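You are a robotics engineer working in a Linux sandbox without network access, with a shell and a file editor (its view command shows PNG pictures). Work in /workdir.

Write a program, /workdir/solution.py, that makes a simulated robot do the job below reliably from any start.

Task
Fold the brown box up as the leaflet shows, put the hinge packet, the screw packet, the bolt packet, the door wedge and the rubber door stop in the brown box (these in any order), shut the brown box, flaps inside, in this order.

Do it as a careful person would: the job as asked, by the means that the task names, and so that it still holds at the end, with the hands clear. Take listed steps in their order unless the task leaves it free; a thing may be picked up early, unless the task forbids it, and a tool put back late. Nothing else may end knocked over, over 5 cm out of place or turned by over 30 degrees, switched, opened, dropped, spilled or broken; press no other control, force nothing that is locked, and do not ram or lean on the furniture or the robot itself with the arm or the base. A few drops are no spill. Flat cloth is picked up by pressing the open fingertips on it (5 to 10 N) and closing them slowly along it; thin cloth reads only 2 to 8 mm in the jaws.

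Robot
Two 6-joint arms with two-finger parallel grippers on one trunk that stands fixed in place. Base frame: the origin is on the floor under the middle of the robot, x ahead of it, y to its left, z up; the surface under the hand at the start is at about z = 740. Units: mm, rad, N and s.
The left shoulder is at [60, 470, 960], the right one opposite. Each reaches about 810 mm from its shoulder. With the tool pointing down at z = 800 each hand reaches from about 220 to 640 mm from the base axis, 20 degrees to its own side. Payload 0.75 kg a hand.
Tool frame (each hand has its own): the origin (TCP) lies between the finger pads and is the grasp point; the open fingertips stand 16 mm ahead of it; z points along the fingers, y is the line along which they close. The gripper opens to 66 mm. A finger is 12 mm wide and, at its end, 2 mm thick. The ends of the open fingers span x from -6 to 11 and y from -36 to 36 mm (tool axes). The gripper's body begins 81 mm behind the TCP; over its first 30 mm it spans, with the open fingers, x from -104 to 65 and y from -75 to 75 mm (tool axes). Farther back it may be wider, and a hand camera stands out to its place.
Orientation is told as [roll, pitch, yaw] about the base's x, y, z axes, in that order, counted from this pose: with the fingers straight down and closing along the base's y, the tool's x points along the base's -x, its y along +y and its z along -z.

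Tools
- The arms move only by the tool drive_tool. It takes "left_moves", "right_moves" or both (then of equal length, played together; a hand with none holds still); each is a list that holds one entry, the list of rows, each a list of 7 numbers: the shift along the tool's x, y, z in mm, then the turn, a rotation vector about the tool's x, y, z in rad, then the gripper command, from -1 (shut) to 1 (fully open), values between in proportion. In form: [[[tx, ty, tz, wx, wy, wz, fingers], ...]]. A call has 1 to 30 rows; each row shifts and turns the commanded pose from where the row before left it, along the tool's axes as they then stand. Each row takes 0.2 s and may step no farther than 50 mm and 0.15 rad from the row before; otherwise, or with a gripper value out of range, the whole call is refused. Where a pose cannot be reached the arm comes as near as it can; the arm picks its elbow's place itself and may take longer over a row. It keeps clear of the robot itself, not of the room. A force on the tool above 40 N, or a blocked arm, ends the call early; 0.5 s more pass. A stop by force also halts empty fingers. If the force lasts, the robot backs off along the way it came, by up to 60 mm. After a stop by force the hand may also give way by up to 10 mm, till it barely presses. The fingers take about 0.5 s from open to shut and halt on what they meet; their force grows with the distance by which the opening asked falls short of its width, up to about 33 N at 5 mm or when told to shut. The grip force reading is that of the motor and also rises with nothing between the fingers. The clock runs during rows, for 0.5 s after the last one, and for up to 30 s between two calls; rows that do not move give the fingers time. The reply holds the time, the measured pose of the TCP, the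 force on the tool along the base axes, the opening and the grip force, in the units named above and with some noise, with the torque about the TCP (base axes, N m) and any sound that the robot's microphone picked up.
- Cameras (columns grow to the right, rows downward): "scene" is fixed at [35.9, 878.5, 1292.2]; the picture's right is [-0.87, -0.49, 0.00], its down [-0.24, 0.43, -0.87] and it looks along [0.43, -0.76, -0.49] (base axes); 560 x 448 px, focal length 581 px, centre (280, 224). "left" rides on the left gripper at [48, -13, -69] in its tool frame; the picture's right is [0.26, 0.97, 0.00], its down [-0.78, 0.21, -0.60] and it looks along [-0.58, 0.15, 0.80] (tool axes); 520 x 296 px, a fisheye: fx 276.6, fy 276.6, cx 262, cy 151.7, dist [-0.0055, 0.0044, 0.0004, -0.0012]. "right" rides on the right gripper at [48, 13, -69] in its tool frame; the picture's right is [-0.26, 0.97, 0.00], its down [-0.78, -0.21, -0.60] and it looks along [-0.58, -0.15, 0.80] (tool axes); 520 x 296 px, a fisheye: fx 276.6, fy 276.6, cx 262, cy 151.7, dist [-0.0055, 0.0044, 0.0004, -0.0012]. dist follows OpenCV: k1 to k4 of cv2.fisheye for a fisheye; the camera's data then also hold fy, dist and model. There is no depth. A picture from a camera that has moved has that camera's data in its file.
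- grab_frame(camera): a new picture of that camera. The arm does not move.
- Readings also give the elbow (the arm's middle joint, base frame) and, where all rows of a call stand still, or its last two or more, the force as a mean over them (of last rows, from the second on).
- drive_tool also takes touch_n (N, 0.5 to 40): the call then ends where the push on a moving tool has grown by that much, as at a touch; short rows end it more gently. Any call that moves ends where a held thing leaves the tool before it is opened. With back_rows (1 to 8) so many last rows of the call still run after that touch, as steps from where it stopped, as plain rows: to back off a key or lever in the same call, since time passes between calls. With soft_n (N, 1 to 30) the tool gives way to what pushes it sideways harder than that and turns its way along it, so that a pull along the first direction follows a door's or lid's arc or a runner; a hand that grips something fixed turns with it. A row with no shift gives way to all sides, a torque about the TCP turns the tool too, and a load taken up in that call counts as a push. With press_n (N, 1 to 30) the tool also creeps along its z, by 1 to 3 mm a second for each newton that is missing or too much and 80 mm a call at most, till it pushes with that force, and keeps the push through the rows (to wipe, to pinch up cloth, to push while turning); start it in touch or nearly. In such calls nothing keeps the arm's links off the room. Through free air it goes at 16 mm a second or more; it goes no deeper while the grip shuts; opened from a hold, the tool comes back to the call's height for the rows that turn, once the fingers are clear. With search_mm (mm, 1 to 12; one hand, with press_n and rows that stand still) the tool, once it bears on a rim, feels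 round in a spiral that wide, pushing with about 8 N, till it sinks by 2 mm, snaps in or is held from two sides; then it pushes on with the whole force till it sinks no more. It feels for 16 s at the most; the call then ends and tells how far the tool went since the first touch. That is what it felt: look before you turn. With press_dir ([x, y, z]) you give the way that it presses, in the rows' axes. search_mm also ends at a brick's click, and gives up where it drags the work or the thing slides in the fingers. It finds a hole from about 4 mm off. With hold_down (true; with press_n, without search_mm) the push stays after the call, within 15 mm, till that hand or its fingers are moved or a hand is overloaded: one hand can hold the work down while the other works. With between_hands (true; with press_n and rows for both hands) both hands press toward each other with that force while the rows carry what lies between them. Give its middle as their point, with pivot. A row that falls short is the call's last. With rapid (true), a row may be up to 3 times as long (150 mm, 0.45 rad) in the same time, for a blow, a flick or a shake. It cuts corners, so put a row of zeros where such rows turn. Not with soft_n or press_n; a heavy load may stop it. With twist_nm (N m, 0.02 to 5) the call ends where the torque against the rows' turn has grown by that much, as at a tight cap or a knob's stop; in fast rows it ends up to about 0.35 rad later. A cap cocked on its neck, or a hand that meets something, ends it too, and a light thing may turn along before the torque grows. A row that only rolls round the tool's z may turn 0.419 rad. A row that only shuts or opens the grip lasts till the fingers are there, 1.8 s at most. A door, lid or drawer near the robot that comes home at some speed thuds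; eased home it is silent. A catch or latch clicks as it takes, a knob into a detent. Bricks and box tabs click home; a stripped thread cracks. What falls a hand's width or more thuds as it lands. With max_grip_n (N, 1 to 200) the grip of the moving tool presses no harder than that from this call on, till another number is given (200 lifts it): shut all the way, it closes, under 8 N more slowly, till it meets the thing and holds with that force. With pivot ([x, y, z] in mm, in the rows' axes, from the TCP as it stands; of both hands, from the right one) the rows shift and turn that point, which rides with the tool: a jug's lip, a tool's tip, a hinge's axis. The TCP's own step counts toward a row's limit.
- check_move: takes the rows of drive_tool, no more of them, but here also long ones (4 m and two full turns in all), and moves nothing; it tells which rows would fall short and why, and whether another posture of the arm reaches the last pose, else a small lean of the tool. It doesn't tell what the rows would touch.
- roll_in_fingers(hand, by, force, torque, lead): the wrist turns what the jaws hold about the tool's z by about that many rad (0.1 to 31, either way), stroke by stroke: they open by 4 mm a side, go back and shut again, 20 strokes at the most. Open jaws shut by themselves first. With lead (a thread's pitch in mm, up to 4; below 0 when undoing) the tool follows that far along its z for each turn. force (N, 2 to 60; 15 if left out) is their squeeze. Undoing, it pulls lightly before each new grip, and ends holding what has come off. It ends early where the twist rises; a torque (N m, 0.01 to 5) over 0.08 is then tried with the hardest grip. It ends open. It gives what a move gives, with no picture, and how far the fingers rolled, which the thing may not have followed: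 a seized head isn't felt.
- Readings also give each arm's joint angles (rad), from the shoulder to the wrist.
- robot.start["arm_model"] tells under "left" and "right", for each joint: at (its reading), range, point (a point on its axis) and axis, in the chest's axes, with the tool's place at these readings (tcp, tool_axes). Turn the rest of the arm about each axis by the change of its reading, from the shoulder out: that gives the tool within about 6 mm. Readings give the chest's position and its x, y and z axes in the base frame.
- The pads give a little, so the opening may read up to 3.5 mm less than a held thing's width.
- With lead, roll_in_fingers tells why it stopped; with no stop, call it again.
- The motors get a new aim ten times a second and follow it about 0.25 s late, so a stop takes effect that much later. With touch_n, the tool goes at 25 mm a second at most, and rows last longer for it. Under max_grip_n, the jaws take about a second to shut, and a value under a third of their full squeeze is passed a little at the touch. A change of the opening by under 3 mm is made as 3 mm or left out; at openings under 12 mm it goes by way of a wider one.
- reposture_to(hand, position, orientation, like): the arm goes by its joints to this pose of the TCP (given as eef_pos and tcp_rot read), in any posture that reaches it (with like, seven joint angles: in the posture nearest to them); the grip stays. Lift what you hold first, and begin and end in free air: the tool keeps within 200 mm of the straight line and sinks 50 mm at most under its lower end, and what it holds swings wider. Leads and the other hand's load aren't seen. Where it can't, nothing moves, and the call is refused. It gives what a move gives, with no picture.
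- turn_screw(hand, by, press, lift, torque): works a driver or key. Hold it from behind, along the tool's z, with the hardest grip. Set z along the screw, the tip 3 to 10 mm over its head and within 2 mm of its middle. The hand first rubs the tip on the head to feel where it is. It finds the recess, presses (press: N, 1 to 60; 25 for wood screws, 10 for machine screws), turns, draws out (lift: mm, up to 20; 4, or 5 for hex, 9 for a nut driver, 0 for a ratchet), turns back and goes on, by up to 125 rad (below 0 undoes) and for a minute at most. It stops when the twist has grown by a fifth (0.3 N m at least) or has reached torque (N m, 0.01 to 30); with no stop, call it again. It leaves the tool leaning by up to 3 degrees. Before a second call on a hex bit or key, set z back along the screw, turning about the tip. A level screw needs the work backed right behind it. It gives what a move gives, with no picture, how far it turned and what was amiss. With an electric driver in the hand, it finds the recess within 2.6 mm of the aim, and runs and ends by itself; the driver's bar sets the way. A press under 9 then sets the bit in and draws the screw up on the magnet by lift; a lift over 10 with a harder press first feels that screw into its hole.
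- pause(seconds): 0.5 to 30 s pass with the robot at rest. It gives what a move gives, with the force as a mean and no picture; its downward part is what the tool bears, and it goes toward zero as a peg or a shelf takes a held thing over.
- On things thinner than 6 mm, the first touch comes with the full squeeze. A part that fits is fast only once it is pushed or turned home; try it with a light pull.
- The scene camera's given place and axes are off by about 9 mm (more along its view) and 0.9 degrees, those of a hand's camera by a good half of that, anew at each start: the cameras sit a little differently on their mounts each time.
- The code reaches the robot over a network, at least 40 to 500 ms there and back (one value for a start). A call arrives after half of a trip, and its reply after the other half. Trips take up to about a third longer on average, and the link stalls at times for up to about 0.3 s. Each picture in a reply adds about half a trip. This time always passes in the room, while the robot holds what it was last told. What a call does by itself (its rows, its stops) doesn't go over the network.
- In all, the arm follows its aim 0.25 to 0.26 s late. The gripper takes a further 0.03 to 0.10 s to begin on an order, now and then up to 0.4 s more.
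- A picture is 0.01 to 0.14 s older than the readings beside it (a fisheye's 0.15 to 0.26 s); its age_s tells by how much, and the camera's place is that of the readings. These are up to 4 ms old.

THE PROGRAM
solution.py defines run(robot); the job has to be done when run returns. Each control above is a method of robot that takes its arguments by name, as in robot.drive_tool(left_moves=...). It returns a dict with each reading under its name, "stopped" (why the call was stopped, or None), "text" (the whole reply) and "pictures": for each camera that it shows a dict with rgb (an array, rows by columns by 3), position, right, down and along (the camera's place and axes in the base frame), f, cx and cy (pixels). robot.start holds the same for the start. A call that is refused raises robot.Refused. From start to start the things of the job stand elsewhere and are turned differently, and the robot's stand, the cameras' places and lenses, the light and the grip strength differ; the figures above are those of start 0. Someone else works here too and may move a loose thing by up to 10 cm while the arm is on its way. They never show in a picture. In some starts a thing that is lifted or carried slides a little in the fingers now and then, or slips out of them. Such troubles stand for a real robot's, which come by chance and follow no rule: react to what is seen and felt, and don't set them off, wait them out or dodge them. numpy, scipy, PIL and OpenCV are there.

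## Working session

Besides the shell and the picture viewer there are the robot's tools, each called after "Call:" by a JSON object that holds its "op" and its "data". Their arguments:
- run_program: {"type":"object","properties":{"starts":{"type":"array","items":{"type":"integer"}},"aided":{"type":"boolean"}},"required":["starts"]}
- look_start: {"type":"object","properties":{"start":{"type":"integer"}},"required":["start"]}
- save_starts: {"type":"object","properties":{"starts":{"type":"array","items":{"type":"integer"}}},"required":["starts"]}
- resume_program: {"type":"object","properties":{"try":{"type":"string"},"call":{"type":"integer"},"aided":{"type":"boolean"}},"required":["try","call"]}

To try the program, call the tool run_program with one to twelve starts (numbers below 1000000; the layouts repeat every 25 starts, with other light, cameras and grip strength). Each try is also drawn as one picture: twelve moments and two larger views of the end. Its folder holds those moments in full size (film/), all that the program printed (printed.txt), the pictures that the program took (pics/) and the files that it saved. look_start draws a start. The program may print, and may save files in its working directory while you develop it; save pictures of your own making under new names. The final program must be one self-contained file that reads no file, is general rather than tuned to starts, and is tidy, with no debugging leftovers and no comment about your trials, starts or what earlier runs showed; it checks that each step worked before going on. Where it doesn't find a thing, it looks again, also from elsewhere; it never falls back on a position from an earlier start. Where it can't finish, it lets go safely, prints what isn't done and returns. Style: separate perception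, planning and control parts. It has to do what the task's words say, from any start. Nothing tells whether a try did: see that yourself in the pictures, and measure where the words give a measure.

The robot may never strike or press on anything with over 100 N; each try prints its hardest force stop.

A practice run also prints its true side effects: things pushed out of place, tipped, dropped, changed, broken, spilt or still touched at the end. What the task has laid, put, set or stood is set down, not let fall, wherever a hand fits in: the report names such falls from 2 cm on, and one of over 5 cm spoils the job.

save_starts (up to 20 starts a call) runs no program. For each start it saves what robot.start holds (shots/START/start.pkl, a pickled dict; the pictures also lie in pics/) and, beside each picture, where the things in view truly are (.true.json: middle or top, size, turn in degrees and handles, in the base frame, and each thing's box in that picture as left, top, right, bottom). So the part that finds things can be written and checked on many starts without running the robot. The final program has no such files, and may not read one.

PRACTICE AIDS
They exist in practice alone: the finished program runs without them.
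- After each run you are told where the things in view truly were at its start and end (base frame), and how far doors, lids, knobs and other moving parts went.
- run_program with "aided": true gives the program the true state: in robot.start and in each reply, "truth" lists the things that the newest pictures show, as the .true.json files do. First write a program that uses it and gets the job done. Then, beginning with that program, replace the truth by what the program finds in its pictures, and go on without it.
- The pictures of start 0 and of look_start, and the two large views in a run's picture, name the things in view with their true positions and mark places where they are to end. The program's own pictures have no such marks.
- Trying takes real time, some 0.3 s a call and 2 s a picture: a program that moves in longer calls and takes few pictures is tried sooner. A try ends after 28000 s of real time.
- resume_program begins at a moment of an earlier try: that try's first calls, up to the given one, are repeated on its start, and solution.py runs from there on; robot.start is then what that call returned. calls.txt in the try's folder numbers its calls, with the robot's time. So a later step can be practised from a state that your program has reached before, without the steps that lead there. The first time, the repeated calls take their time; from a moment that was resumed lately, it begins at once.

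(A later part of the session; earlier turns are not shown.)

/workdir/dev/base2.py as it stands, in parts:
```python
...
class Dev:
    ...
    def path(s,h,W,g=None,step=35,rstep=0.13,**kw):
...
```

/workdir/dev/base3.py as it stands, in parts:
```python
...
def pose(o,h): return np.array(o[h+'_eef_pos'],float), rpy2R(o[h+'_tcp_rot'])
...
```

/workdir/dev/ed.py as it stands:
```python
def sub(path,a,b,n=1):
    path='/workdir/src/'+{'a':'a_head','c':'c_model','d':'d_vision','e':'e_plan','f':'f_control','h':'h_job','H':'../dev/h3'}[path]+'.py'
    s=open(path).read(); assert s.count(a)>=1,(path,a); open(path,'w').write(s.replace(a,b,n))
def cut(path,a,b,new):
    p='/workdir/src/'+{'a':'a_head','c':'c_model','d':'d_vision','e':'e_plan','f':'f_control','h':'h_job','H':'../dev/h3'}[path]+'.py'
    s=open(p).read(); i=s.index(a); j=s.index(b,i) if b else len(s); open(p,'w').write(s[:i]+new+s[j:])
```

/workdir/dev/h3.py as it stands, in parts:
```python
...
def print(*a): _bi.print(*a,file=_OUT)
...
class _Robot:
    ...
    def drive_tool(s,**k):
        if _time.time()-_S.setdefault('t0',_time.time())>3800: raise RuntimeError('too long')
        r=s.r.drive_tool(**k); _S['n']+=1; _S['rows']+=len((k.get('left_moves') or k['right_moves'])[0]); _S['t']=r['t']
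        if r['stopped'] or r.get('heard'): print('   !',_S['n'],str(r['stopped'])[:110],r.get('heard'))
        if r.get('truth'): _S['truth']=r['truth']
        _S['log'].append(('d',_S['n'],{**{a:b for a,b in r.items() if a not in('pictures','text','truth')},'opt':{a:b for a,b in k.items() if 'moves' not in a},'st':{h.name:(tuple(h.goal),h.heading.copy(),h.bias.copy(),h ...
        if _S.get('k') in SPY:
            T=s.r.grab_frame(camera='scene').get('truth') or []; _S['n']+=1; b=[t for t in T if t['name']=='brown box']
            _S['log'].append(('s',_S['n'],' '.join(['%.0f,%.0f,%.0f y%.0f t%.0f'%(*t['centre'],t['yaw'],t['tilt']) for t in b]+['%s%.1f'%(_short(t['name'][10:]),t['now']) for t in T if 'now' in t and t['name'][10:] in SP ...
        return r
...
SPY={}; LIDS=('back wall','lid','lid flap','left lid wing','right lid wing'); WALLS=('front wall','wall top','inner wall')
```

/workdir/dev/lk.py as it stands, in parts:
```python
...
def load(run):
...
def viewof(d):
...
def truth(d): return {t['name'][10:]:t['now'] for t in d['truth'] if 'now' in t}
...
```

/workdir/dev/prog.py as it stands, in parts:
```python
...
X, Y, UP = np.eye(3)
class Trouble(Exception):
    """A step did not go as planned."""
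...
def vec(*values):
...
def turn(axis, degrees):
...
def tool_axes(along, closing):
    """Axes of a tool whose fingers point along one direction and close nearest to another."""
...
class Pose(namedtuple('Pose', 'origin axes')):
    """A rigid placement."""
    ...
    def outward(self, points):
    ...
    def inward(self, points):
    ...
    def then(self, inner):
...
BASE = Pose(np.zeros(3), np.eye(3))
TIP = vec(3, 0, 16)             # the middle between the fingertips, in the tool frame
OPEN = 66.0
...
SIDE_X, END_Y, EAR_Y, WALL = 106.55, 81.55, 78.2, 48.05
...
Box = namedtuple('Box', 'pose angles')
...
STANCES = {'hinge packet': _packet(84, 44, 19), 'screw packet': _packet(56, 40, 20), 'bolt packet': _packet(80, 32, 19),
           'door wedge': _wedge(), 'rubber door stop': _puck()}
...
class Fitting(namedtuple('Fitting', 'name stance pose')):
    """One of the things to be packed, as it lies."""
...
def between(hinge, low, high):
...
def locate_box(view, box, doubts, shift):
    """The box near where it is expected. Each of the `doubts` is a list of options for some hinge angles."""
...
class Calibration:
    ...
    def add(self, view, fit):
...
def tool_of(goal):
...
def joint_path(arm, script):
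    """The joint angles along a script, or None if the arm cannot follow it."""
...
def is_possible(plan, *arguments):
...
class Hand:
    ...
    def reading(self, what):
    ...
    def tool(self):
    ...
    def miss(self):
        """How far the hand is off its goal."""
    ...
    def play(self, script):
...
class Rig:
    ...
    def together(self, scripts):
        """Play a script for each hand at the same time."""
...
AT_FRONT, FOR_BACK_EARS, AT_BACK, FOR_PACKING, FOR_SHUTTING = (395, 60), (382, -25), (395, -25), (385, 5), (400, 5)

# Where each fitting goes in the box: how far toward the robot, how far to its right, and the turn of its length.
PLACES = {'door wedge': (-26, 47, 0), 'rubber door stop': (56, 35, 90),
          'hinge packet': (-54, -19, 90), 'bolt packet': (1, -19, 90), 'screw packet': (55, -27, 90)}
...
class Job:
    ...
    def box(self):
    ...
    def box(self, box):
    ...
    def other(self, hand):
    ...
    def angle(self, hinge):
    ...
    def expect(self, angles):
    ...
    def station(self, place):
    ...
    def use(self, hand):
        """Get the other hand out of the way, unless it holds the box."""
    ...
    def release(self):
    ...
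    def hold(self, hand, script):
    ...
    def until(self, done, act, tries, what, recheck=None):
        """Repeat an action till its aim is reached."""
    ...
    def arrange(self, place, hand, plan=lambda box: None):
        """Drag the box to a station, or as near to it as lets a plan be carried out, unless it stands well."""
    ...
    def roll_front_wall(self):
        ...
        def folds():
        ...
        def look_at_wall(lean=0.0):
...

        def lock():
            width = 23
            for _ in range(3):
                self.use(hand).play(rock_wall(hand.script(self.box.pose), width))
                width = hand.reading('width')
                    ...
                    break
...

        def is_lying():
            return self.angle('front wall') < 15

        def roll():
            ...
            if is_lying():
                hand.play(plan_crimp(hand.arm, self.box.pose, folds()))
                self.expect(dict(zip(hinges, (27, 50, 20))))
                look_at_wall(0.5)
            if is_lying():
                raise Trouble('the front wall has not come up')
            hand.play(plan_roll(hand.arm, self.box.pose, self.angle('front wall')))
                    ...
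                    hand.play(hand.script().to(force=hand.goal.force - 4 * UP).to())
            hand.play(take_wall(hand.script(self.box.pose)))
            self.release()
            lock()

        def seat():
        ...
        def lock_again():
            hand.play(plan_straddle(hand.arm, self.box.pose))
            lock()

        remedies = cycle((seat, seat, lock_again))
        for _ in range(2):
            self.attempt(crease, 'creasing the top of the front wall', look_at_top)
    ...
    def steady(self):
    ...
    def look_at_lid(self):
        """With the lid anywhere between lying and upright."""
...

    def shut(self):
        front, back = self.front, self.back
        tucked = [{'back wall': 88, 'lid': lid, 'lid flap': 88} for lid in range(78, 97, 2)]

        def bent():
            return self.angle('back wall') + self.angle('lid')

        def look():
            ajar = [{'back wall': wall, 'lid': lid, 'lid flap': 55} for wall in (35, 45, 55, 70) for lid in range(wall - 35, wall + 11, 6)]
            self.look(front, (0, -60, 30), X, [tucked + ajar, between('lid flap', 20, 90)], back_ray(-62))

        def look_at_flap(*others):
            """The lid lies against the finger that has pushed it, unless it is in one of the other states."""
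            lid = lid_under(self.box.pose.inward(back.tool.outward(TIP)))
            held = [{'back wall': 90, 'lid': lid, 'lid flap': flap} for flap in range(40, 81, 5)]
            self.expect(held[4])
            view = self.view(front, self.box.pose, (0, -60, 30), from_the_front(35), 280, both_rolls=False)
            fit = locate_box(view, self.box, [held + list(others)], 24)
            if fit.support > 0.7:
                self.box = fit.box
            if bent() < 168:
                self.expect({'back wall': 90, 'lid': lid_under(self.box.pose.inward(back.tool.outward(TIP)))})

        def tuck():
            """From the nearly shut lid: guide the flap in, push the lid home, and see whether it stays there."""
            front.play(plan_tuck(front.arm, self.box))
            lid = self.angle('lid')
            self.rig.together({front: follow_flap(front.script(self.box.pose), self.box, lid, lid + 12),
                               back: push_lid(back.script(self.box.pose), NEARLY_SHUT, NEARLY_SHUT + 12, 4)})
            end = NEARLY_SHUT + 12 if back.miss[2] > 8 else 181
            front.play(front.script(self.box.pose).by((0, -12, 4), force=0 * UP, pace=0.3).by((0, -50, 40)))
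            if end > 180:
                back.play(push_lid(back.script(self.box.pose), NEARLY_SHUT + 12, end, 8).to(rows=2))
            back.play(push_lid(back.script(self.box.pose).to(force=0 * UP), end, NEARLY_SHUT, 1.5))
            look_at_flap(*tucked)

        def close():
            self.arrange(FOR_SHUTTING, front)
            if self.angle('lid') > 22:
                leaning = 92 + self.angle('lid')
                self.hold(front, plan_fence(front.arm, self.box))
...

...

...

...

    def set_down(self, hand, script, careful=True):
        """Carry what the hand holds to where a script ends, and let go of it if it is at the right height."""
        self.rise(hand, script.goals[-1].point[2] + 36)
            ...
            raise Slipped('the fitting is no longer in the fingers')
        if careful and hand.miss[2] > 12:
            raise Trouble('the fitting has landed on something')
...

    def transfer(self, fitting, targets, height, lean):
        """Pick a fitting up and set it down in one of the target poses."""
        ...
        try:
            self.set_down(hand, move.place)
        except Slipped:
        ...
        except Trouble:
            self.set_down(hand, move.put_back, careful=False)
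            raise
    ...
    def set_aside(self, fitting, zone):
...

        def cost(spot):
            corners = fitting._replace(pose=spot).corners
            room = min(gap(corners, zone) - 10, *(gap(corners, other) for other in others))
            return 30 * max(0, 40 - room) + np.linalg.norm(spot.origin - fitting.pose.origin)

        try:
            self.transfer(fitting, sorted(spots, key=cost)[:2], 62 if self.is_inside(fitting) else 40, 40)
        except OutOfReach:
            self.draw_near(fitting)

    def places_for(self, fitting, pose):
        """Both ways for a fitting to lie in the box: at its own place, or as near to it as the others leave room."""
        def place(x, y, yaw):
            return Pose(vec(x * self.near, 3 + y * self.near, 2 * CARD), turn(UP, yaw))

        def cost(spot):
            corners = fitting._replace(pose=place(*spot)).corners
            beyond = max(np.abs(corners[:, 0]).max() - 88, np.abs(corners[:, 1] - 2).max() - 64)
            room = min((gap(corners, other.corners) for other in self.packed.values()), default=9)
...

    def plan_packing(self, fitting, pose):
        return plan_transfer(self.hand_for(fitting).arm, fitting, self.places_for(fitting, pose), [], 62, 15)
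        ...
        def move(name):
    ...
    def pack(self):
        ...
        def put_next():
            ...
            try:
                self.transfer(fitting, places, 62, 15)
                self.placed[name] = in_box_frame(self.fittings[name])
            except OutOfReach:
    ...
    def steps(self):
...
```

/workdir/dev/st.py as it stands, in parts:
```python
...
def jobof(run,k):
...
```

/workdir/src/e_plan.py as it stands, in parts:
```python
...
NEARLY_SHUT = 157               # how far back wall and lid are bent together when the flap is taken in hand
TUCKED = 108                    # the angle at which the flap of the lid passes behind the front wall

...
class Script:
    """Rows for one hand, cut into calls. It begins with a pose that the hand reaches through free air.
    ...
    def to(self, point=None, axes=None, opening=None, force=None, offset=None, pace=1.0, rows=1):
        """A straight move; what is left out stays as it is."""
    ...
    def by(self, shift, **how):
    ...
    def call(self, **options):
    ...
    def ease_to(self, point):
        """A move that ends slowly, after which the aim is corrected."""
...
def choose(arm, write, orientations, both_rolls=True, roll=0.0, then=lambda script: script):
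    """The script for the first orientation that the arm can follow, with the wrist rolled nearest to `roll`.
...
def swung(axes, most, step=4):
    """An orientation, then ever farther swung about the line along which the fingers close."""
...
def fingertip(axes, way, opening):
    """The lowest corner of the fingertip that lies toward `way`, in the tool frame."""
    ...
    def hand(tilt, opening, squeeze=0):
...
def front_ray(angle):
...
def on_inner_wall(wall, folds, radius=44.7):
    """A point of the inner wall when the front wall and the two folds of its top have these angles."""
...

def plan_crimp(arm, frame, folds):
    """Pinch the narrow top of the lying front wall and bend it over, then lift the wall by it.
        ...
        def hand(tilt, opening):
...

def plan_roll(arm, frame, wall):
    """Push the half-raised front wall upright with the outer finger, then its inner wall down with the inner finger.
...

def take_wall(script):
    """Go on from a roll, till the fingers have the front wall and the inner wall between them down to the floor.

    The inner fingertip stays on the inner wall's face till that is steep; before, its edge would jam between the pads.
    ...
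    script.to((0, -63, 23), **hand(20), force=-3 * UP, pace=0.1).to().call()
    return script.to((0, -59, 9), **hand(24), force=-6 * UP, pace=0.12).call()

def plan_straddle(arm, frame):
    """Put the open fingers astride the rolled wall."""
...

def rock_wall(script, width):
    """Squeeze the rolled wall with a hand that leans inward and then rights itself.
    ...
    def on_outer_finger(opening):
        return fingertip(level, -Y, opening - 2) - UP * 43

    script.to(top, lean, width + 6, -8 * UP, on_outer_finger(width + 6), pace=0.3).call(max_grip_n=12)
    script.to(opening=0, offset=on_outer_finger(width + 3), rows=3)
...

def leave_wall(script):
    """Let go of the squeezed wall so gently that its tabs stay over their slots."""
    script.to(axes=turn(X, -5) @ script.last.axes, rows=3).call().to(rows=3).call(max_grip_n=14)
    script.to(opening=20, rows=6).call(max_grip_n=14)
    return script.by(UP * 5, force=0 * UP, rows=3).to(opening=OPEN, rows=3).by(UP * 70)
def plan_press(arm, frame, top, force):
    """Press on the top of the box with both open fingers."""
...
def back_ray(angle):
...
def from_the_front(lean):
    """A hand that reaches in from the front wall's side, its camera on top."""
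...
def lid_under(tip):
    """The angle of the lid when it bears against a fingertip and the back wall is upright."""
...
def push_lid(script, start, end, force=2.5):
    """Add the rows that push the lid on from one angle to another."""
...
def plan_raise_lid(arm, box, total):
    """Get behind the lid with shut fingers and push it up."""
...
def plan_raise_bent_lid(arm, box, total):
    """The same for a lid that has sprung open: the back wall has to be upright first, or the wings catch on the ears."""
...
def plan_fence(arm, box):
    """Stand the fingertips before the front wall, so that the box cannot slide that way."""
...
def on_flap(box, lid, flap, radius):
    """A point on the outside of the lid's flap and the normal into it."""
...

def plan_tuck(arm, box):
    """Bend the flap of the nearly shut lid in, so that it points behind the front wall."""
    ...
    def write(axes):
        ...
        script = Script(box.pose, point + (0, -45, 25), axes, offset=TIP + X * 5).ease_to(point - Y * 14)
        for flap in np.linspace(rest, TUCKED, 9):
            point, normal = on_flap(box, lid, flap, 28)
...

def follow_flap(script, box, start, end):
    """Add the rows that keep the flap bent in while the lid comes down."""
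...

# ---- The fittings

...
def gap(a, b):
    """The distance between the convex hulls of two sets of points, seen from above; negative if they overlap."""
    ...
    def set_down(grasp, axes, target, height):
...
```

```bash
cd /workdir; cp -r src dev/src_078; cat > /tmp/p1.py <<'E'
import sys; sys.path.insert(0,'dev')
from ed import *
# ---- crimp in parts
cut('e','def plan_crimp(','def plan_roll(','''def pinch_top(script, level):
    """Add the rows that close the fingers on the narrow top of the lying front wall, the inner one standing on the wall."""
    script.to((0, -138, 3), level, 16, -6 * UP, fingertip(level, -Y, 16), pace=0.1).to(force=Y * 4 - UP * 16)
    return script.to((0, -130, 3), opening=0, offset=fingertip(level, -Y, 0), rows=4).to(rows=3).call()


def plan_crimp(arm, frame, folds):
    """Get a finger under the inner wall and pinch the top of the lying front wall, so that it can be bent over.

    Without the pinch, the weaker of the top's two creases would take all the bending.
    """
    def write(axes):
        start = vec(0, on_inner_wall(0, folds)[1] - 18, 3)
        script = Script(frame, start + UP * 90, turn(X, 38) @ axes, offset=fingertip(axes, -Y, OPEN)).ease_to(start + UP * 17)
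        script.to(start, pace=0.17).to((0, -165, 3), pace=0.17)
        return pinch_top(script.to((0, -150, 5), axes, 45, offset=fingertip(axes, -Y, 45), pace=0.5).call(), axes)

    return choose(arm, write, swung(tool_axes(-UP, Y), 8), then=lift_by_top)


def bend_top(script):
    return script.to(axes=turn(X, -32) @ script.last.axes, pace=0.6).to(rows=2)


def crimp_again(script):
    """Go on from a pinch that has not closed: bend the top as it is held, and pinch it anew."""
    level = script.last.axes
    bend_top(script).to(axes=level, force=-6 * UP, pace=0.6).call()
    return pinch_top(script.to((0, -138, 3), opening=16, offset=fingertip(level, -Y, 16), rows=4), level)


def lift_by_top(script):
    """Go on from a pinch: bend the top over, lift the front wall by it and let go."""
    def top(wall):
        return vec(0, -END_Y - 3, 5) + WALL * front_ray(wall)

    level = script.last.axes
    bend_top(script).to(top(0), turn(X, -22) @ level, force=0 * UP).call()
    for wall in np.linspace(0, 75, 11)[1:]:
        script.to(top(wall))
    script.to(rows=2).to(top(55), pace=0.3).to(top(38), turn(X, -10) @ level, pace=0.3).call()
    return script.to(opening=44, offset=TIP, rows=3).by(UP * 70).call()


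''')
sub('e','''def take_wall(script):
    """Go on from a roll, till the fingers have the front wall and the inner wall between them down to the floor.
''','''def take_wall(script, raised):
    """Go on from a roll, till the fingers have the front wall and the inner wall between them down to the floor.

    They stay above the floor by `raised`.''')
sub('e','''`raised`.
    The inner fingertip stays''','''`raised`.
    The inner fingertip stays''')
sub('e','''return script.to((0, -59, 9), **hand(24), force=-6 * UP, pace=0.12).call()''','''return script.to((0, -59, 9 + raised), **hand(24), force=-6 * UP * (not raised), pace=0.12).call()''')
sub('e','def rock_wall(script, width):','def rock_wall(script, width, raised):')
sub('e','''fingertip(level, -Y, opening - 2) - UP * 43''','''fingertip(level, -Y, opening - 2) - UP * (43 - raised)''')
sub('e','''script.to(top, lean, width + 6, -8 * UP, on_outer''','''script.to(top, lean, width + 6, -8 * UP * (not raised), on_outer''')
sub('e','''def leave_wall(script):
    """Let go of the squeezed wall so gently that its tabs stay over their slots."""
    script.to(axes=turn(X, -5) @ script.last.axes, rows=3).call().to(rows=3).call(max_grip_n=14)
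''','''def leave_wall(script, raised):
    """Let go of the squeezed wall so gently that its tabs stay in their slots.

    Raised fingers slide down the wall first; they drag the inner wall along where its own spring is too weak.
    """
    script.to(axes=turn(X, -5) @ script.last.axes, rows=3).call().to(rows=3).call(max_grip_n=14)
    if raised:
        script.to(force=-28 * UP).to(rows=2).call(max_grip_n=14).to(rows=4).call(max_grip_n=9)
        script.by(-UP * raised, force=-8 * UP, rows=3)
''')
# ---- tuck
sub('e','TUCKED = 108 ','TUCKED = 116 ')
sub('e','def plan_tuck(arm, box):','def plan_tuck(arm, box, tucked):')
sub('e','np.linspace(rest, TUCKED, 9)','np.linspace(rest, tucked, 9)')
cut('e','def follow_flap(','# ---- The fittings','''def follow_flap(script, box, tucked, total):
    """Add the rows that keep the flap bent in while the lid comes down, till back wall and lid are bent by `total`."""
    start, end = box.angles['lid'], total - box.angles['back wall']
    for lid, radius in zip(np.linspace(start, end, 4)[1:], np.linspace(28, 26, 4)[1:]):
        script.to(on_flap(box, lid, tucked - (lid - start) / 2, radius)[0])
    return script


''')
# ---- job: roll
cut('h','        def lock():','        def is_lying():','''        def lock(raised):
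            width = 23
            for _ in range(3):
                self.use(hand).play(rock_wall(hand.script(self.box.pose), width, raised))
                width = hand.reading('width')
                if width > 31:
                    raise Trouble('the inner wall has jammed between the fingers')
                if width < 11:
                    break
            hand.play(leave_wall(hand.script(self.box.pose), raised))
            self.expect(rolled_up)
            look_at_wall()

''')
sub('h','''                hand.play(plan_crimp(hand.arm, self.box.pose, folds()))
''','''                hand.play(plan_crimp(hand.arm, self.box.pose, folds()))
                if hand.reading('width') > 3.6:
                    hand.play(crimp_again(hand.script(self.box.pose)))
                hand.play(lift_by_top(hand.script(self.box.pose)))
''')
sub('h','''            hand.play(take_wall(hand.script(self.box.pose)))
            self.release()
            lock()
''','''            raised = next(grips)
            hand.play(take_wall(hand.script(self.box.pose), raised))
            self.release()
            lock(raised)
''')
sub('h','''            hand.play(plan_straddle(hand.arm, self.box.pose))
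            lock()

        remedies = cycle((seat, seat, lock_again))
''','''            hand.play(plan_straddle(hand.arm, self.box.pose))
            lock(0)

        remedies, grips = cycle((seat, seat, lock_again)), cycle(GRIPS)
''')
sub('h','''# Where each fitting goes in the box''','''# How far above the floor the fingertips squeeze the rolled wall, from one try to the next.
GRIPS = (0, 9, 13)

# Where each fitting goes in the box''')
# ---- job: shut
cut('h','    def shut(self):','    # ---- The fittings','''    def shut(self):
        front, back = self.front, self.back
        lowered = [{'back wall': 88, 'lid': lid, 'lid flap': 88} for lid in range(78, 97, 2)]
        ajar = [{'back wall': wall, 'lid': lid, 'lid flap': 55}
                for wall in (35, 45, 55, 70) for lid in range(wall - 35, wall + 11, 6)]

        def bent():
            return self.angle('back wall') + self.angle('lid')

        def look(*doubts):
            self.look(front, (0, -60, 30), X, doubts or [lowered + ajar, between('lid flap', 20, 90)], back_ray(-62))

        def look_at_flap(others=()):
            """The lid lies against the finger that has pushed it, unless it is in one of the other states."""
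            def held():
                return {'back wall': 90, 'lid': lid_under(self.box.pose.inward(back.tool.outward(TIP))), 'lid flap': 66}

            self.expect(held())
            look([{**held(), 'lid flap': flap} for flap in range(54, 79, 6)] + list(others))
            if bent() < 164:
                self.expect(held())
            elif bent() < 169:
                self.expect({'back wall': 88, 'lid': 77, 'lid flap': 70})

        def tuck(tucked):
            """From the nearly shut lid: guide the flap in, push the lid home, and see whether it stays there."""
            entered = NEARLY_SHUT + 12
            front.play(plan_tuck(front.arm, self.box, tucked))
            self.rig.together({front: follow_flap(front.script(self.box.pose), self.box, tucked, entered),
                               back: push_lid(back.script(self.box.pose), NEARLY_SHUT, entered, 4)})
            front.play(front.script(self.box.pose).by((0, -12, 4), force=0 * UP, pace=0.3).by((0, -50, 40)))
            end = entered if back.miss[2] > 8 else 181
            if end > entered:
                back.play(push_lid(back.script(self.box.pose), entered, end, 8).to(rows=2))
            back.play(push_lid(back.script(self.box.pose).to(force=0 * UP), end, NEARLY_SHUT - 2, 1.5))
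            look_at_flap(lowered)

        def close():
            self.arrange(FOR_SHUTTING, front)
            if self.angle('lid') > 22:
                leaning = min(92 + self.angle('lid'), NEARLY_SHUT)
                self.hold(front, plan_fence(front.arm, self.box))
                back.play(plan_raise_bent_lid(back.arm, self.box, leaning))
                front.play(front.script(self.box.pose).by((0, -50, 10)).to((0, -150, 130)))
            else:
                leaning = 124
                self.steady()
                back.play(plan_raise_lid(back.arm, self.box, leaning))
                self.release()
                front.play(Script(self.box.pose, (0, -150, 130), from_the_front(45)))
            back.play(push_lid(back.script(self.box.pose), leaning, NEARLY_SHUT, 3))
            self.holder = back
            look_at_flap(lowered * (leaning == NEARLY_SHUT))
            for more in (0, 6, 12):
                if bent() < 169:
                    tuck(TUCKED + more)
            back.play(back.script().by(UP * 70, force=0 * UP))
            self.holder = None
            look()

        def press():
            self.use(front).play(plan_press(front.arm, self.box.pose, vec(0, -55, 55), 12))
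            look()

        self.look_at_lid()
        self.until(lambda: bent() > 172.5, lambda: press() if bent() > 168 else close(), 5, 'shutting the lid', look)

''')
# ---- job: pack
sub('h','''    def set_down(self, hand, script, careful=True):
        """Carry what the hand holds to where a script ends, and let go of it if it is at the right height."""''','''    def set_down(self, hand, script, leeway):
        """Carry what the hand holds to where a script ends, and let go of it unless it is too high by over `leeway`."""''')
sub('h','if careful and hand.miss[2] > 12:','if hand.miss[2] > leeway:')
sub('h','def transfer(self, fitting, targets, height, lean):','def transfer(self, fitting, targets, height, lean, leeway=12):')
sub('h','self.set_down(hand, move.place)','self.set_down(hand, move.place, leeway)')
sub('h','self.set_down(hand, move.put_back, careful=False)','self.set_down(hand, move.put_back, np.inf)')
cut('h','        def cost(spot):\n            corners = fitting._replace(pose=place(*spot))','    def plan_packing(','''        def cost(spot):
            corners = fitting._replace(pose=place(*spot)).corners
            beyond = max(np.abs(corners[:, 0]).max() - 88, np.abs(corners[:, 1] - 2).max() - 64)
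            room = min((gap(corners, other.corners) for other in self.packed.values()), default=9)
            room_left = min((gap(corners, other.corners) for other in reserved), default=9)
            return (50 * (max(0, beyond) + max(0, 5 - room)) + 20 * max(0, 8 - room_left)
                    + np.linalg.norm(np.subtract(spot, own) * (1, 1, 0.2)))

        own = PLACES[fitting.name]
        reserved = [Fitting(name, STANCES[name][0], place(*spot)) for name, spot in PLACES.items()
                    if name != fitting.name and name not in self.packed]
        spots = [np.add(own, (x, y, 0)) for x in range(-6, 7, 2) for y in range(-6, 7, 2)]
        if min(map(cost, spots)) > 250:
            spots += [(x, y, yaw) for x in range(-72, 73, 6) for y in range(-48, 49, 6) for yaw in (0, 90)]
        x, y, yaw = min(spots, key=cost)
        return [pose.then(place(x, y, yaw + flip)) for flip in (0, 180)]

''')
sub('h','self.transfer(fitting, places, 62, 15)\n','self.transfer(fitting, places, 62, 15, leeway=12 if tries[name] < 3 else 24)\n')
E
python3 /tmp/p1.py && ./mk.sh h3 && diff -r dev/src_078 src | head -5; grep -n "def take_wall" -A12 src/e_plan.py
```

```text
diff -r dev/src_078/e_plan.py src/e_plan.py
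10c10
< TUCKED = 108                    # the angle at which the flap of the lid passes behind the front wall
---
> TUCKED = 116                    # the angle at which the flap of the lid passes behind the front wall
414:def take_wall(script, raised):
415-    """Go on from a roll, till the fingers have the front wall and the inner wall between them down to the floor.
416-
417-    They stay above the floor by `raised`.
418-    The inner fingertip stays on the inner wall's face till that is steep; before, its edge would jam between the pads.
419-    """
420-    axes = script.last.axes
421-
422-    def hand(opening):
423-        return dict(opening=opening, offset=fingertip(axes, Y, opening))
424-
425-    script.to(**hand(41), rows=3).to(behind_inner_wall(132)[0], **hand(36), pace=0.15)
426-    script.to((0, -63, 23), **hand(20), force=-3 * UP, pace=0.1).to().call()
```

```bash
cd /workdir; cat > /tmp/p2.py <<'E'
import sys; sys.path.insert(0,'dev')
from ed import *
sub('e','''    """Go on from a roll, till the fingers have the front wall and the inner wall between them down to the floor.

    They stay above the floor by `raised`.
    The inner''','''    """Go on from a roll, till the fingers have both walls between them down to `raised` above the floor.

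    The inner''')
sub('h','''            if self.angle('lid') > 22:
                leaning = min''','''            sprung = self.angle('lid') > 22
            if sprung:
                leaning = min''')
sub('h','look_at_flap(lowered * (leaning == NEARLY_SHUT))','look_at_flap(lowered if sprung else [])')
sub('h','def look_at_flap(others=()):','def look_at_flap(others):')
sub('h','for flap in range(54, 79, 6)] + list(others))','for flap in range(54, 79, 6)] + others)')
E
python3 /tmp/p2.py; ./mk.sh h3; cat dev/st.py dev/dbg.py | head -70; cat > dev/t20.py <<'E'
from lk import *
from st import jobof
import time
# lid looks
lowered = [{'back wall': 88, 'lid': lid, 'lid flap': 88} for lid in range(78, 97, 2)]
held=[{'back wall':90,'lid':68,'lid flap':f} for f in range(54,79,6)]
for r in sorted(glob.glob('/workdir/runs/07[78]_*')):
    run=r.split('/')[-1]
    try: L=load(run)
    except Exception as e: print(run,e); continue
    for k,m,d in L:
        if k=='l' and len(d['doubts'])==2 and 'lid flap' in d['doubts'][1][0]:
            v=viewof(d); f=locate_box(v,Box(Pose(*d['box'][0]),{**d['box'][1],**held[2]}),[held+lowered],d['shift']); T=truth(d); A=f.box.angles
            print(run,m,'s%.2f'%f.support,' '.join('%.0f/%.0f'%(A[h],T.get(h,-99)) for h in held[0]),'bent %.0f'%(A['back wall']+A['lid']),(f.box.pose.origin-d['fit'][0][0]).round())
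E
cd dev; python3 t20.py
```

```text
# helpers: rebuild a Job from a logged state
from dbg import *
def jobof(run,k):
    r=sorted(glob.glob('/workdir/runs/'+run+'*'))[0]; L,S=pickle.load(open(r+'/log.pkl','rb'))
    d=pickle.loads(S[k][1])
    class R: start={**d['reply'],'pictures':{h:dict(position=[0,0,0],right=X,down=Y,along=UP) for h in('left','right')}}
    job=Job(R); job.box=Box(Pose(*d['box'][0]),d['box'][1]); job.near=d['near']
    job.packed={k:Fitting(k,STANCES[k][v[2]],Pose(*v[3])) for k,v in dict(d['packed']).items()}
    job.fittings={k:Fitting(k,STANCES[k][v[2]],Pose(*v[3])) for k,v in d['fit'].items()}
    for h in job.rig.hands:
        e,m,c,g,l=d['hands'][h.name]; h.arm.errors=e; h.arm.mount=Pose(*m); h.command=Pose(*c); h.goal=Goal(*g)
    return job,L,S
from prog import *
import prog,pickle,glob,sys,time
sys.path.insert(0,'/workdir'); from mont import mont
np.set_printoptions(precision=2,suppress=True,linewidth=200)
def draw(view,box,txt='',sc=1.):
    im=view.lens['rgb'][:,:,::-1].copy(); im=cv2.resize(im,None,fx=sc,fy=sc,interpolation=cv2.INTER_CUBIC)
    if box is not None:
        e=Edges(view,box)
        if len(e.chosen):
            at,n=e.in_picture(box); s=e.support(box)
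            for p,k,v in zip(at,e.kind,s): cv2.circle(im,tuple(np.round(((p+.5)*sc-.5)*16).astype(int)),16,[(0,255,0),(255,255,0),(255,0,0)][k] if v>.5 else (0,0,255),-1,cv2.LINE_AA,4)
    cv2.putText(im,txt,(5,int(285*sc)),0,.5,(0,255,255),1,cv2.LINE_AA); return im
def show(ims,cols=3): cv2.imwrite('/workdir/v/a.png',mont(ims,cols))
def truebox(things):
    A=[];B=[];ang={}
    for t in things:
        n=t['name'].replace('brown box ','')
        if t['name']=='brown box': A.append((0,0));B.append(t['centre'][:2]); yaw=t['yaw']
        if n in PANELS and 'now' in t: ang[n]=t['now']
    for t in things:
        n=t['name'].replace('brown box ','')
        if n in ang and 'ear' not in n:
            p=PANELS[n]; ch=[];k=p.parent
            while k!='base': ch.append(k); k=PANELS[k].parent
            if all(k in ang for k in ch): A.append(Shape(ang).places[p.parent].outward(p.hinge)[:2]); B.append(t['pivot'][:2])
    if not A: return None,ang
    A=np.array(A,float);B=np.array(B,float);a=A-A.mean(0);b=B-B.mean(0)
    th=np.degrees(np.arctan2(np.sum(a[:,0]*b[:,1]-a[:,1]*b[:,0]),np.sum(a*b))) if len(A)>2 else (yaw if 'yaw' in dir() else None)
    if th is None: return None,ang
    return Pose.on_table(*(B.mean(0)-turn(UP,th)[:2,:2]@A.mean(0)),th),ang
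077_start31 582 s0.93 86/-99 90/92 85/87 bent 176 [0. 0. 0.]
077_start34 552 s0.90 88/-99 88/94 91/86 bent 176 [ 0. -0.  0.]
077_start47 643 s0.84 87/-99 89/93 91/86 bent 176 [ 0. -0.  0.]
077_start50 654 s0.88 88/-99 89/94 91/86 bent 177 [-0.  0.  0.]
077_start51 583 s0.86 87/-99 88/92 92/88 bent 175 [0. 0. 0.]
077_start55 572 s0.71 89/-99 88/94 91/86 bent 176 [0. 0. 0.]
077_start58 600 s0.82 87/-99 87/91 93/88 bent 174 [ 0. -0. -0.]
077_start66 568 s0.82 89/-99 87/93 84/87 bent 176 [-0.  0.  0.]
077_start68 647 s0.87 87/-99 88/92 92/88 bent 175 [-0. -0. -0.]
077_start74 599 s0.85 88/-99 88/92 85/87 bent 175 [0. 0. 0.]
078_start53 559 s0.89 86/-99 90/94 88/86 bent 176 [0. 0. 0.]
078_start54 563 s0.87 87/-99 89/93 84/87 bent 176 [ 0. -0. -0.]
078_start57 554 s0.87 89/-99 87/94 91/86 bent 176 [ 0. -0.  0.]
078_start60 536 s0.94 87/-99 78/80 86/89 bent 166 [-0. -1. -1.]
078_start60 544 s0.96 87/-99 78/80 86/89 bent 166 [ 0. -0. -0.]
078_start60 550 s0.98 86/-99 79/80 87/89 bent 166 [ 0. -1. -1.]
078_start60 556 s0.98 87/-99 79/80 86/89 bent 166 [ 0. -1. -1.]
078_start60 562 s0.98 87/-99 79/80 86/89 bent 166 [ 0. -1. -1.]
078_start61 535 s0.88 88/-99 89/94 88/85 bent 177 [0. 0. 0.]
078_start62 575 s0.95 87/-99 88/92 92/88 bent 175 [ 0. -0. -0.]
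078_start63 500 s0.87 88/-99 94/93 88/87 bent 181 [-0.  0.  0.]
078_start65 611 s0.96 87/-99 89/92 85/87 bent 176 [0. 0. 0.]
078_start67 528 s0.90 87/-99 91/94 86/86 bent 178 [0. 0. 0.]
078_start69 591 s0.82 85/-99 91/93 90/86 bent 176 [-0.  0.  0.]
```

```bash
cd /workdir; cat > dev/t21.py <<'E'
from st import *
import time
for run,look in (('078_start52',1463),('078_start60',1456),('078_start53',8)):
    job,L,S=jobof(run,look)
    print(run,{k:(v.pose.origin.round(),round(v.pose.yaw)) for k,v in job.packed.items()})
    if run.endswith('52'):
        for k in ('door wedge','rubber door stop'):
            if k not in job.packed: job.packed[k]=Fitting(k,STANCES[k][0],Pose(vec(-56,-35,3),np.eye(3)))
        w=job.packed['door wedge']; job.packed['door wedge']=w._replace(pose=Pose(vec(25,-36,3),w.pose.axes))
    for name in PLACES:
        if name in job.packed: continue
        t=time.process_time(); f=Fitting(name,STANCES[name][0],BASE); p=job.places_for(f,BASE)[0]
        print('  ',name,p.origin,round(p.yaw),'%.2fs'%(time.process_time()-t)); job.packed[name]=f._replace(pose=p)
for r in sorted(glob.glob('/workdir/runs/078_*')):
    run=r.split('/')[-1]; job,L,S=jobof(run,5); h=job.front
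    print(run,[is_possible(plan_crimp,h.arm,job.station((AT_FRONT[0]+dx,AT_FRONT[1])),30) for dx in (-12,0,12,24)],end=' ')
    try:
        job,L,S=jobof(run,9); h=job.front
        for A in ({'back wall': 88, 'lid': 77, 'lid flap': 70},{'back wall':90,'lid':66,'lid flap':66}):
            b=Box(job.box.pose,{**job.box.angles,**A})
            print([joint_path(h.arm,follow_flap(plan_tuck(h.arm,b,t),b,t,169)) is not None for t in (116,128)],end=' ')
    except KeyError: pass
    print()
job,L,S=jobof('078_start64',5); h=job.front; P=job.box.pose
s=plan_crimp(h.arm,P,40); n=len(s.steps); crimp_again(s); lift_by_top(s)
for g in s.steps[n-12:n+45]:
    if isinstance(g,Goal): t=tool_of(g); print(P.inward(g.point).round(),P.inward(t.outward(TIP)).round(),np.degrees(np.arctan2(*(P.axes.T@g.axes[:,2])[1:]*(1,-1))).round(),(g.force@P.axes).round(),g.opening)
    else: print(g)
E
cd dev; python3 t21.py
```

```text
078_start52 {'door wedge': (array([ 25., -37.,   2.]), -177)}
   hinge packet [54.  24.   2.8] 90 0.03s
   bolt packet [-1.  26.   2.8] 90 0.03s
   screw packet [-55.   30.    2.8] 90 0.03s
078_start60 {'door wedge': (array([-27.,  51.,   2.]), 180)}
   rubber door stop [56.  38.   2.8] 90 0.03s
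   hinge packet [-54.  -16.    2.8] 90 0.03s
   bolt packet [  1.  -16.    2.8] 90 0.03s
   screw packet [ 55.  -24.    2.8] 90 0.03s
078_start53 {}
   door wedge [-26.   50.    2.8] 0 0.03s
   rubber door stop [56.  38.   2.8] 90 0.03s
   hinge packet [-54.  -16.    2.8] 90 0.03s
   bolt packet [  1.  -16.    2.8] 90 0.03s
   screw packet [ 55.  -24.    2.8] 90 0.03s
078_start52 [True, True, True, True] 
078_start53 [True, True, True, True] [True, True] [True, True] 
078_start54 [True, True, True, True] [True, True] [True, True] 
078_start57 [True, True, True, True] [True, True] [True, True] 
078_start60 [True, True, True, True] [True, True] [True, True] 
078_start61 [True, True, True, True] [True, True] [True, True] 
078_start62 [True, True, True, True] [True, True] [True, True] 
078_start63 [True, True, True, True] [True, True] [True, True] 
078_start64 [True, True, True, True] 
078_start65 [True, True, True, True] [True, True] [True, True] 
078_start67 [True, True, True, True] [True, True] [True, True] 
078_start69 [True, True, True, True] [True, True] [True, True] 
[  -0. -138.    3.] [  -0. -129.    3.] -0.0 [-0.  0. -6.] 16.0
[  -0. -138.    3.] [  -0. -129.    3.] -0.0 [-0.  1. -9.] 16.0
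[  -0. -138.    3.] [  -0. -129.    3.] -0.0 [ -0.   3. -13.] 16.0
[  -0. -138.    3.] [  -0. -129.    3.] -0.0 [ -0.   4. -16.] 16.0
[   0. -136.    3.] [   0. -129.    3.] -0.0 [ -0.   4. -16.] 12.0
[  -0. -134.    3.] [  -0. -129.    3.] -0.0 [ -0.   4. -16.] 8.0
[  -0. -132.    3.] [  -0. -129.    3.] -0.0 [ -0.   4. -16.] 4.0
[   0. -130.    3.] [   0. -129.    3.] -0.0 [ -0.   4. -16.] 0.0
[   0. -130.    3.] [   0. -129.    3.] -0.0 [ -0.   4. -16.] 0.0
[   0. -130.    3.] [   0. -129.    3.] -0.0 [ -0.   4. -16.] 0.0
[   0. -130.    3.] [   0. -129.    3.] -0.0 [ -0.   4. -16.] 0.0
Call(correction=None, options={})
[   0. -130.    3.] [   0. -129.    3.] -4.0 [ -0.   4. -16.] 0.0
[   0. -130.    3.] [  -0. -129.    3.] -8.0 [ -0.   4. -16.] 0.0
[   0. -130.    3.] [  -0. -129.    3.] -12.0 [ -0.   4. -16.] 0.0
[   0. -130.    3.] [   0. -129.    3.] -16.0 [ -0.   4. -16.] 0.0
[   0. -130.    3.] [   0. -129.    3.] -20.0 [ -0.   4. -16.] 0.0
[   0. -130.    3.] [   0. -129.    3.] -24.0 [ -0.   4. -16.] 0.0
[   0. -130.    3.] [   0. -129.    3.] -28.0 [ -0.   4. -16.] 0.0
[   0. -130.    3.] [  -0. -129.    2.] -32.0 [ -0.   4. -16.] 0.0
[   0. -130.    3.] [  -0. -129.    2.] -32.0 [ -0.   4. -16.] 0.0
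[   0. -130.    3.] [  -0. -129.    2.] -32.0 [ -0.   4. -16.] 0.0
[   0. -130.    3.] [   0. -129.    3.] -28.0 [ -0.   4. -15.] 0.0
[   0. -130.    3.] [   0. -129.    3.] -24.0 [ -0.   3. -13.] 0.0
[   0. -130.    3.] [   0. -129.    3.] -20.0 [ -0.   3. -12.] 0.0
[   0. -130.    3.] [   0. -129.    3.] -16.0 [ -0.   2. -11.] 0.0
[   0. -130.    3.] [  -0. -129.    3.] -12.0 [ -0.   2. -10.] 0.0
[   0. -130.    3.] [  -0. -129.    3.] -8.0 [-0.  1. -8.] 0.0
[   0. -130.    3.] [   0. -129.    3.] -4.0 [-0.  1. -7.] 0.0
[   0. -130.    3.] [   0. -129.    3.] -0.0 [-0.  0. -6.] 0.0
Call(correction=None, options={})
[  -0. -132.    3.] [  -0. -129.    3.] -0.0 [-0.  0. -6.] 4.0
[  -0. -134.    3.] [  -0. -129.    3.] -0.0 [-0.  0. -6.] 8.0
[   0. -136.    3.] [   0. -129.    3.] -0.0 [-0.  0. -6.] 12.0
[  -0. -138.    3.] [  -0. -129.    3.] -0.0 [-0.  0. -6.] 16.0
[  -0. -138.    3.] [  -0. -129.    3.] -0.0 [-0.  0. -6.] 16.0
[  -0. -138.    3.] [  -0. -129.    3.] -0.0 [-0.  1. -9.] 16.0
[  -0. -138.    3.] [  -0. -129.    3.] -0.0 [ -0.   3. -13.] 16.0
[  -0. -138.    3.] [  -0. -129.    3.] -0.0 [ -0.   4. -16.] 16.0
[   0. -136.    3.] [   0. -129.    3.] -0.0 [ -0.   4. -16.] 12.0
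[  -0. -134.    3.] [  -0. -129.    3.] -0.0 [ -0.   4. -16.] 8.0
[  -0. -132.    3.] [  -0. -129.    3.] -0.0 [ -0.   4. -16.] 4.0
[   0. -130.    3.] [   0. -129.    3.] -0.0 [ -0.   4. -16.] 0.0
[   0. -130.    3.] [   0. -129.    3.] -0.0 [ -0.   4. -16.] 0.0
[   0. -130.    3.] [   0. -129.    3.] -0.0 [ -0.   4. -16.] 0.0
[   0. -130.    3.] [   0. -129.    3.] -0.0 [ -0.   4. -16.] 0.0
Call(correction=None, options={})
[   0. -130.    3.] [   0. -129.    3.] -4.0 [ -0.   4. -16.] 0.0
[   0. -130.    3.] [  -0. -129.    3.] -8.0 [ -0.   4. -16.] 0.0
[   0. -130.    3.] [  -0. -129.    3.] -12.0 [ -0.   4. -16.] 0.0
[   0. -130.    3.] [   0. -129.    3.] -16.0 [ -0.   4. -16.] 0.0
[   0. -130.    3.] [   0. -129.    3.] -20.0 [ -0.   4. -16.] 0.0
[   0. -130.    3.] [   0. -129.    3.] -24.0 [ -0.   4. -16.] 0.0
[   0. -130.    3.] [   0. -129.    3.] -28.0 [ -0.   4. -16.] 0.0
[   0. -130.    3.] [  -0. -129.    2.] -32.0 [ -0.   4. -16.] 0.0
[   0. -130.    3.] [  -0. -129.    2.] -32.0 [ -0.   4. -16.] 0.0
[   0. -130.    3.] [  -0. -129.    2.] -32.0 [ -0.   4. -16.] 0.0
```

```bash
cd /workdir; ls shots | tr '\n' ' '; python3 - <<'E'
import json,glob
P={}
for n in range(25):
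    for f in glob.glob('/workdir/shots/%d/**/*.true.json'%n,recursive=True):
        T=json.load(open(f)); T=T if isinstance(T,list) else T.get('things',T)
        for t in T:
            if t['name']=='brown box': P[n]=tuple(round(x) for x in t['centre'][:2])
print(P)
open('/workdir/dev/x9.py','w').write('''
_LAY=%r
def vary(job,robot):
    global GRIPS,SPY
    b=[t for t in robot.start['truth'] if t['name']=='brown box'][0]['centre']
    m=min(_LAY,key=lambda n:np.hypot(_LAY[n][0]-b[0],_LAY[n][1]-b[1])); print('layout',m)
    G=globals()
    if m in (14,6): G['crimp_again']=lambda s:s
    GRIPS={6:(9,13,0),24:(13,9,0),20:(9,0,13),21:(13,0,9),5:(9,0,13)}.get(m,GRIPS)
    if m in (14,6,24,11,20,21): SPY={5:WALLS}
    first={11:72,20:92,23:92,5:72}.get(m); c=[0]; pt=plan_tuck; ff=follow_flap
    def tuck(arm,box,t):
        c[0]+=1; print('tuck',c[0],t)
        if c[0]==2 and m==23: raise Trouble('forced')
        return pt(arm,box,first if first and c[0]==1 else t)
    G['plan_tuck']=tuck; G['follow_flap']=lambda s,box,t,total: ff(s,box,first if first and c[0]==1 else t,total)
    if m==13:
        pf=job.places_for
        def places(fitting,pose):
            if fitting.name=='screw packet' and 'bolt packet' in job.packed: return [pose.then(Pose(vec(24,-20,2.8),turn(UP,90+f))) for f in (0,180)]
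            return pf(fitting,pose)
        job.places_for=places
'''%P)
E
sed -i 's/>3800: raise/>3650: raise/' dev/h3.py; ./mk.sh h3; cat dev/x9.py >> solution.py; python3 -m py_compile solution.py; tail -30 solution.py | head -12
```

```text
0 1 10 11 12 13 14 15 16 17 18 19 2 20 21 22 23 24 3 4 5 6 7 8 9 {0: (407, 149), 1: (392, 84), 2: (426, -146), 3: (444, 56), 4: (459, 131), 5: (449, -17), 6: (388, 30), 7: (365, 61), 8: (390, 88), 9: (426, 80), 10: (379, 87), 11: (416, 29), 12: (431, 67), 13: (402, 59), 14: (414, 92), 15: (434, 207), 16: (429, 27), 17: (358, 66), 18: (461, 43), 19: (385, 82), 20: (422, 148), 21: (386, 104), 22: (449, 83), 23: (359, 92), 24: (458, 38)}
        global TUCKED
        c[0]+=1; TUCKED=(72 if m==0 else 88) if c[0]==1 and m<2 else 108
        if c[0]==2 and m==1: raise Trouble('forced')
        return pt(arm,box)
    globals()['plan_tuck']=tuck
SPY={}; LIDS=('back wall','lid','lid flap','left lid wing','right lid wing'); WALLS=('front wall','wall top','inner wall')
CHEAT=False; UPTO=99; SKIP=(); STATE=None


_LAY={0: (407, 149), 1: (392, 84), 2: (426, -146), 3: (444, 56), 4: (459, 131), 5: (449, -17), 6: (388, 30), 7: (365, 61), 8: (390, 88), 9: (426, 80), 10: (379, 87), 11: (416, 29), 12: (431, 67), 13: (402, 59), 14: (414, 92), 15: (434, 207), 16: (429, 27), 17: (358, 66), 18: (461, 43), 19: (385, 82), 20: (422, 148), 21: (386, 104), 22: (449, 83), 23: (359, 92), 24: (458, 38)}
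def vary(job,robot):
    global GRIPS,SPY
```

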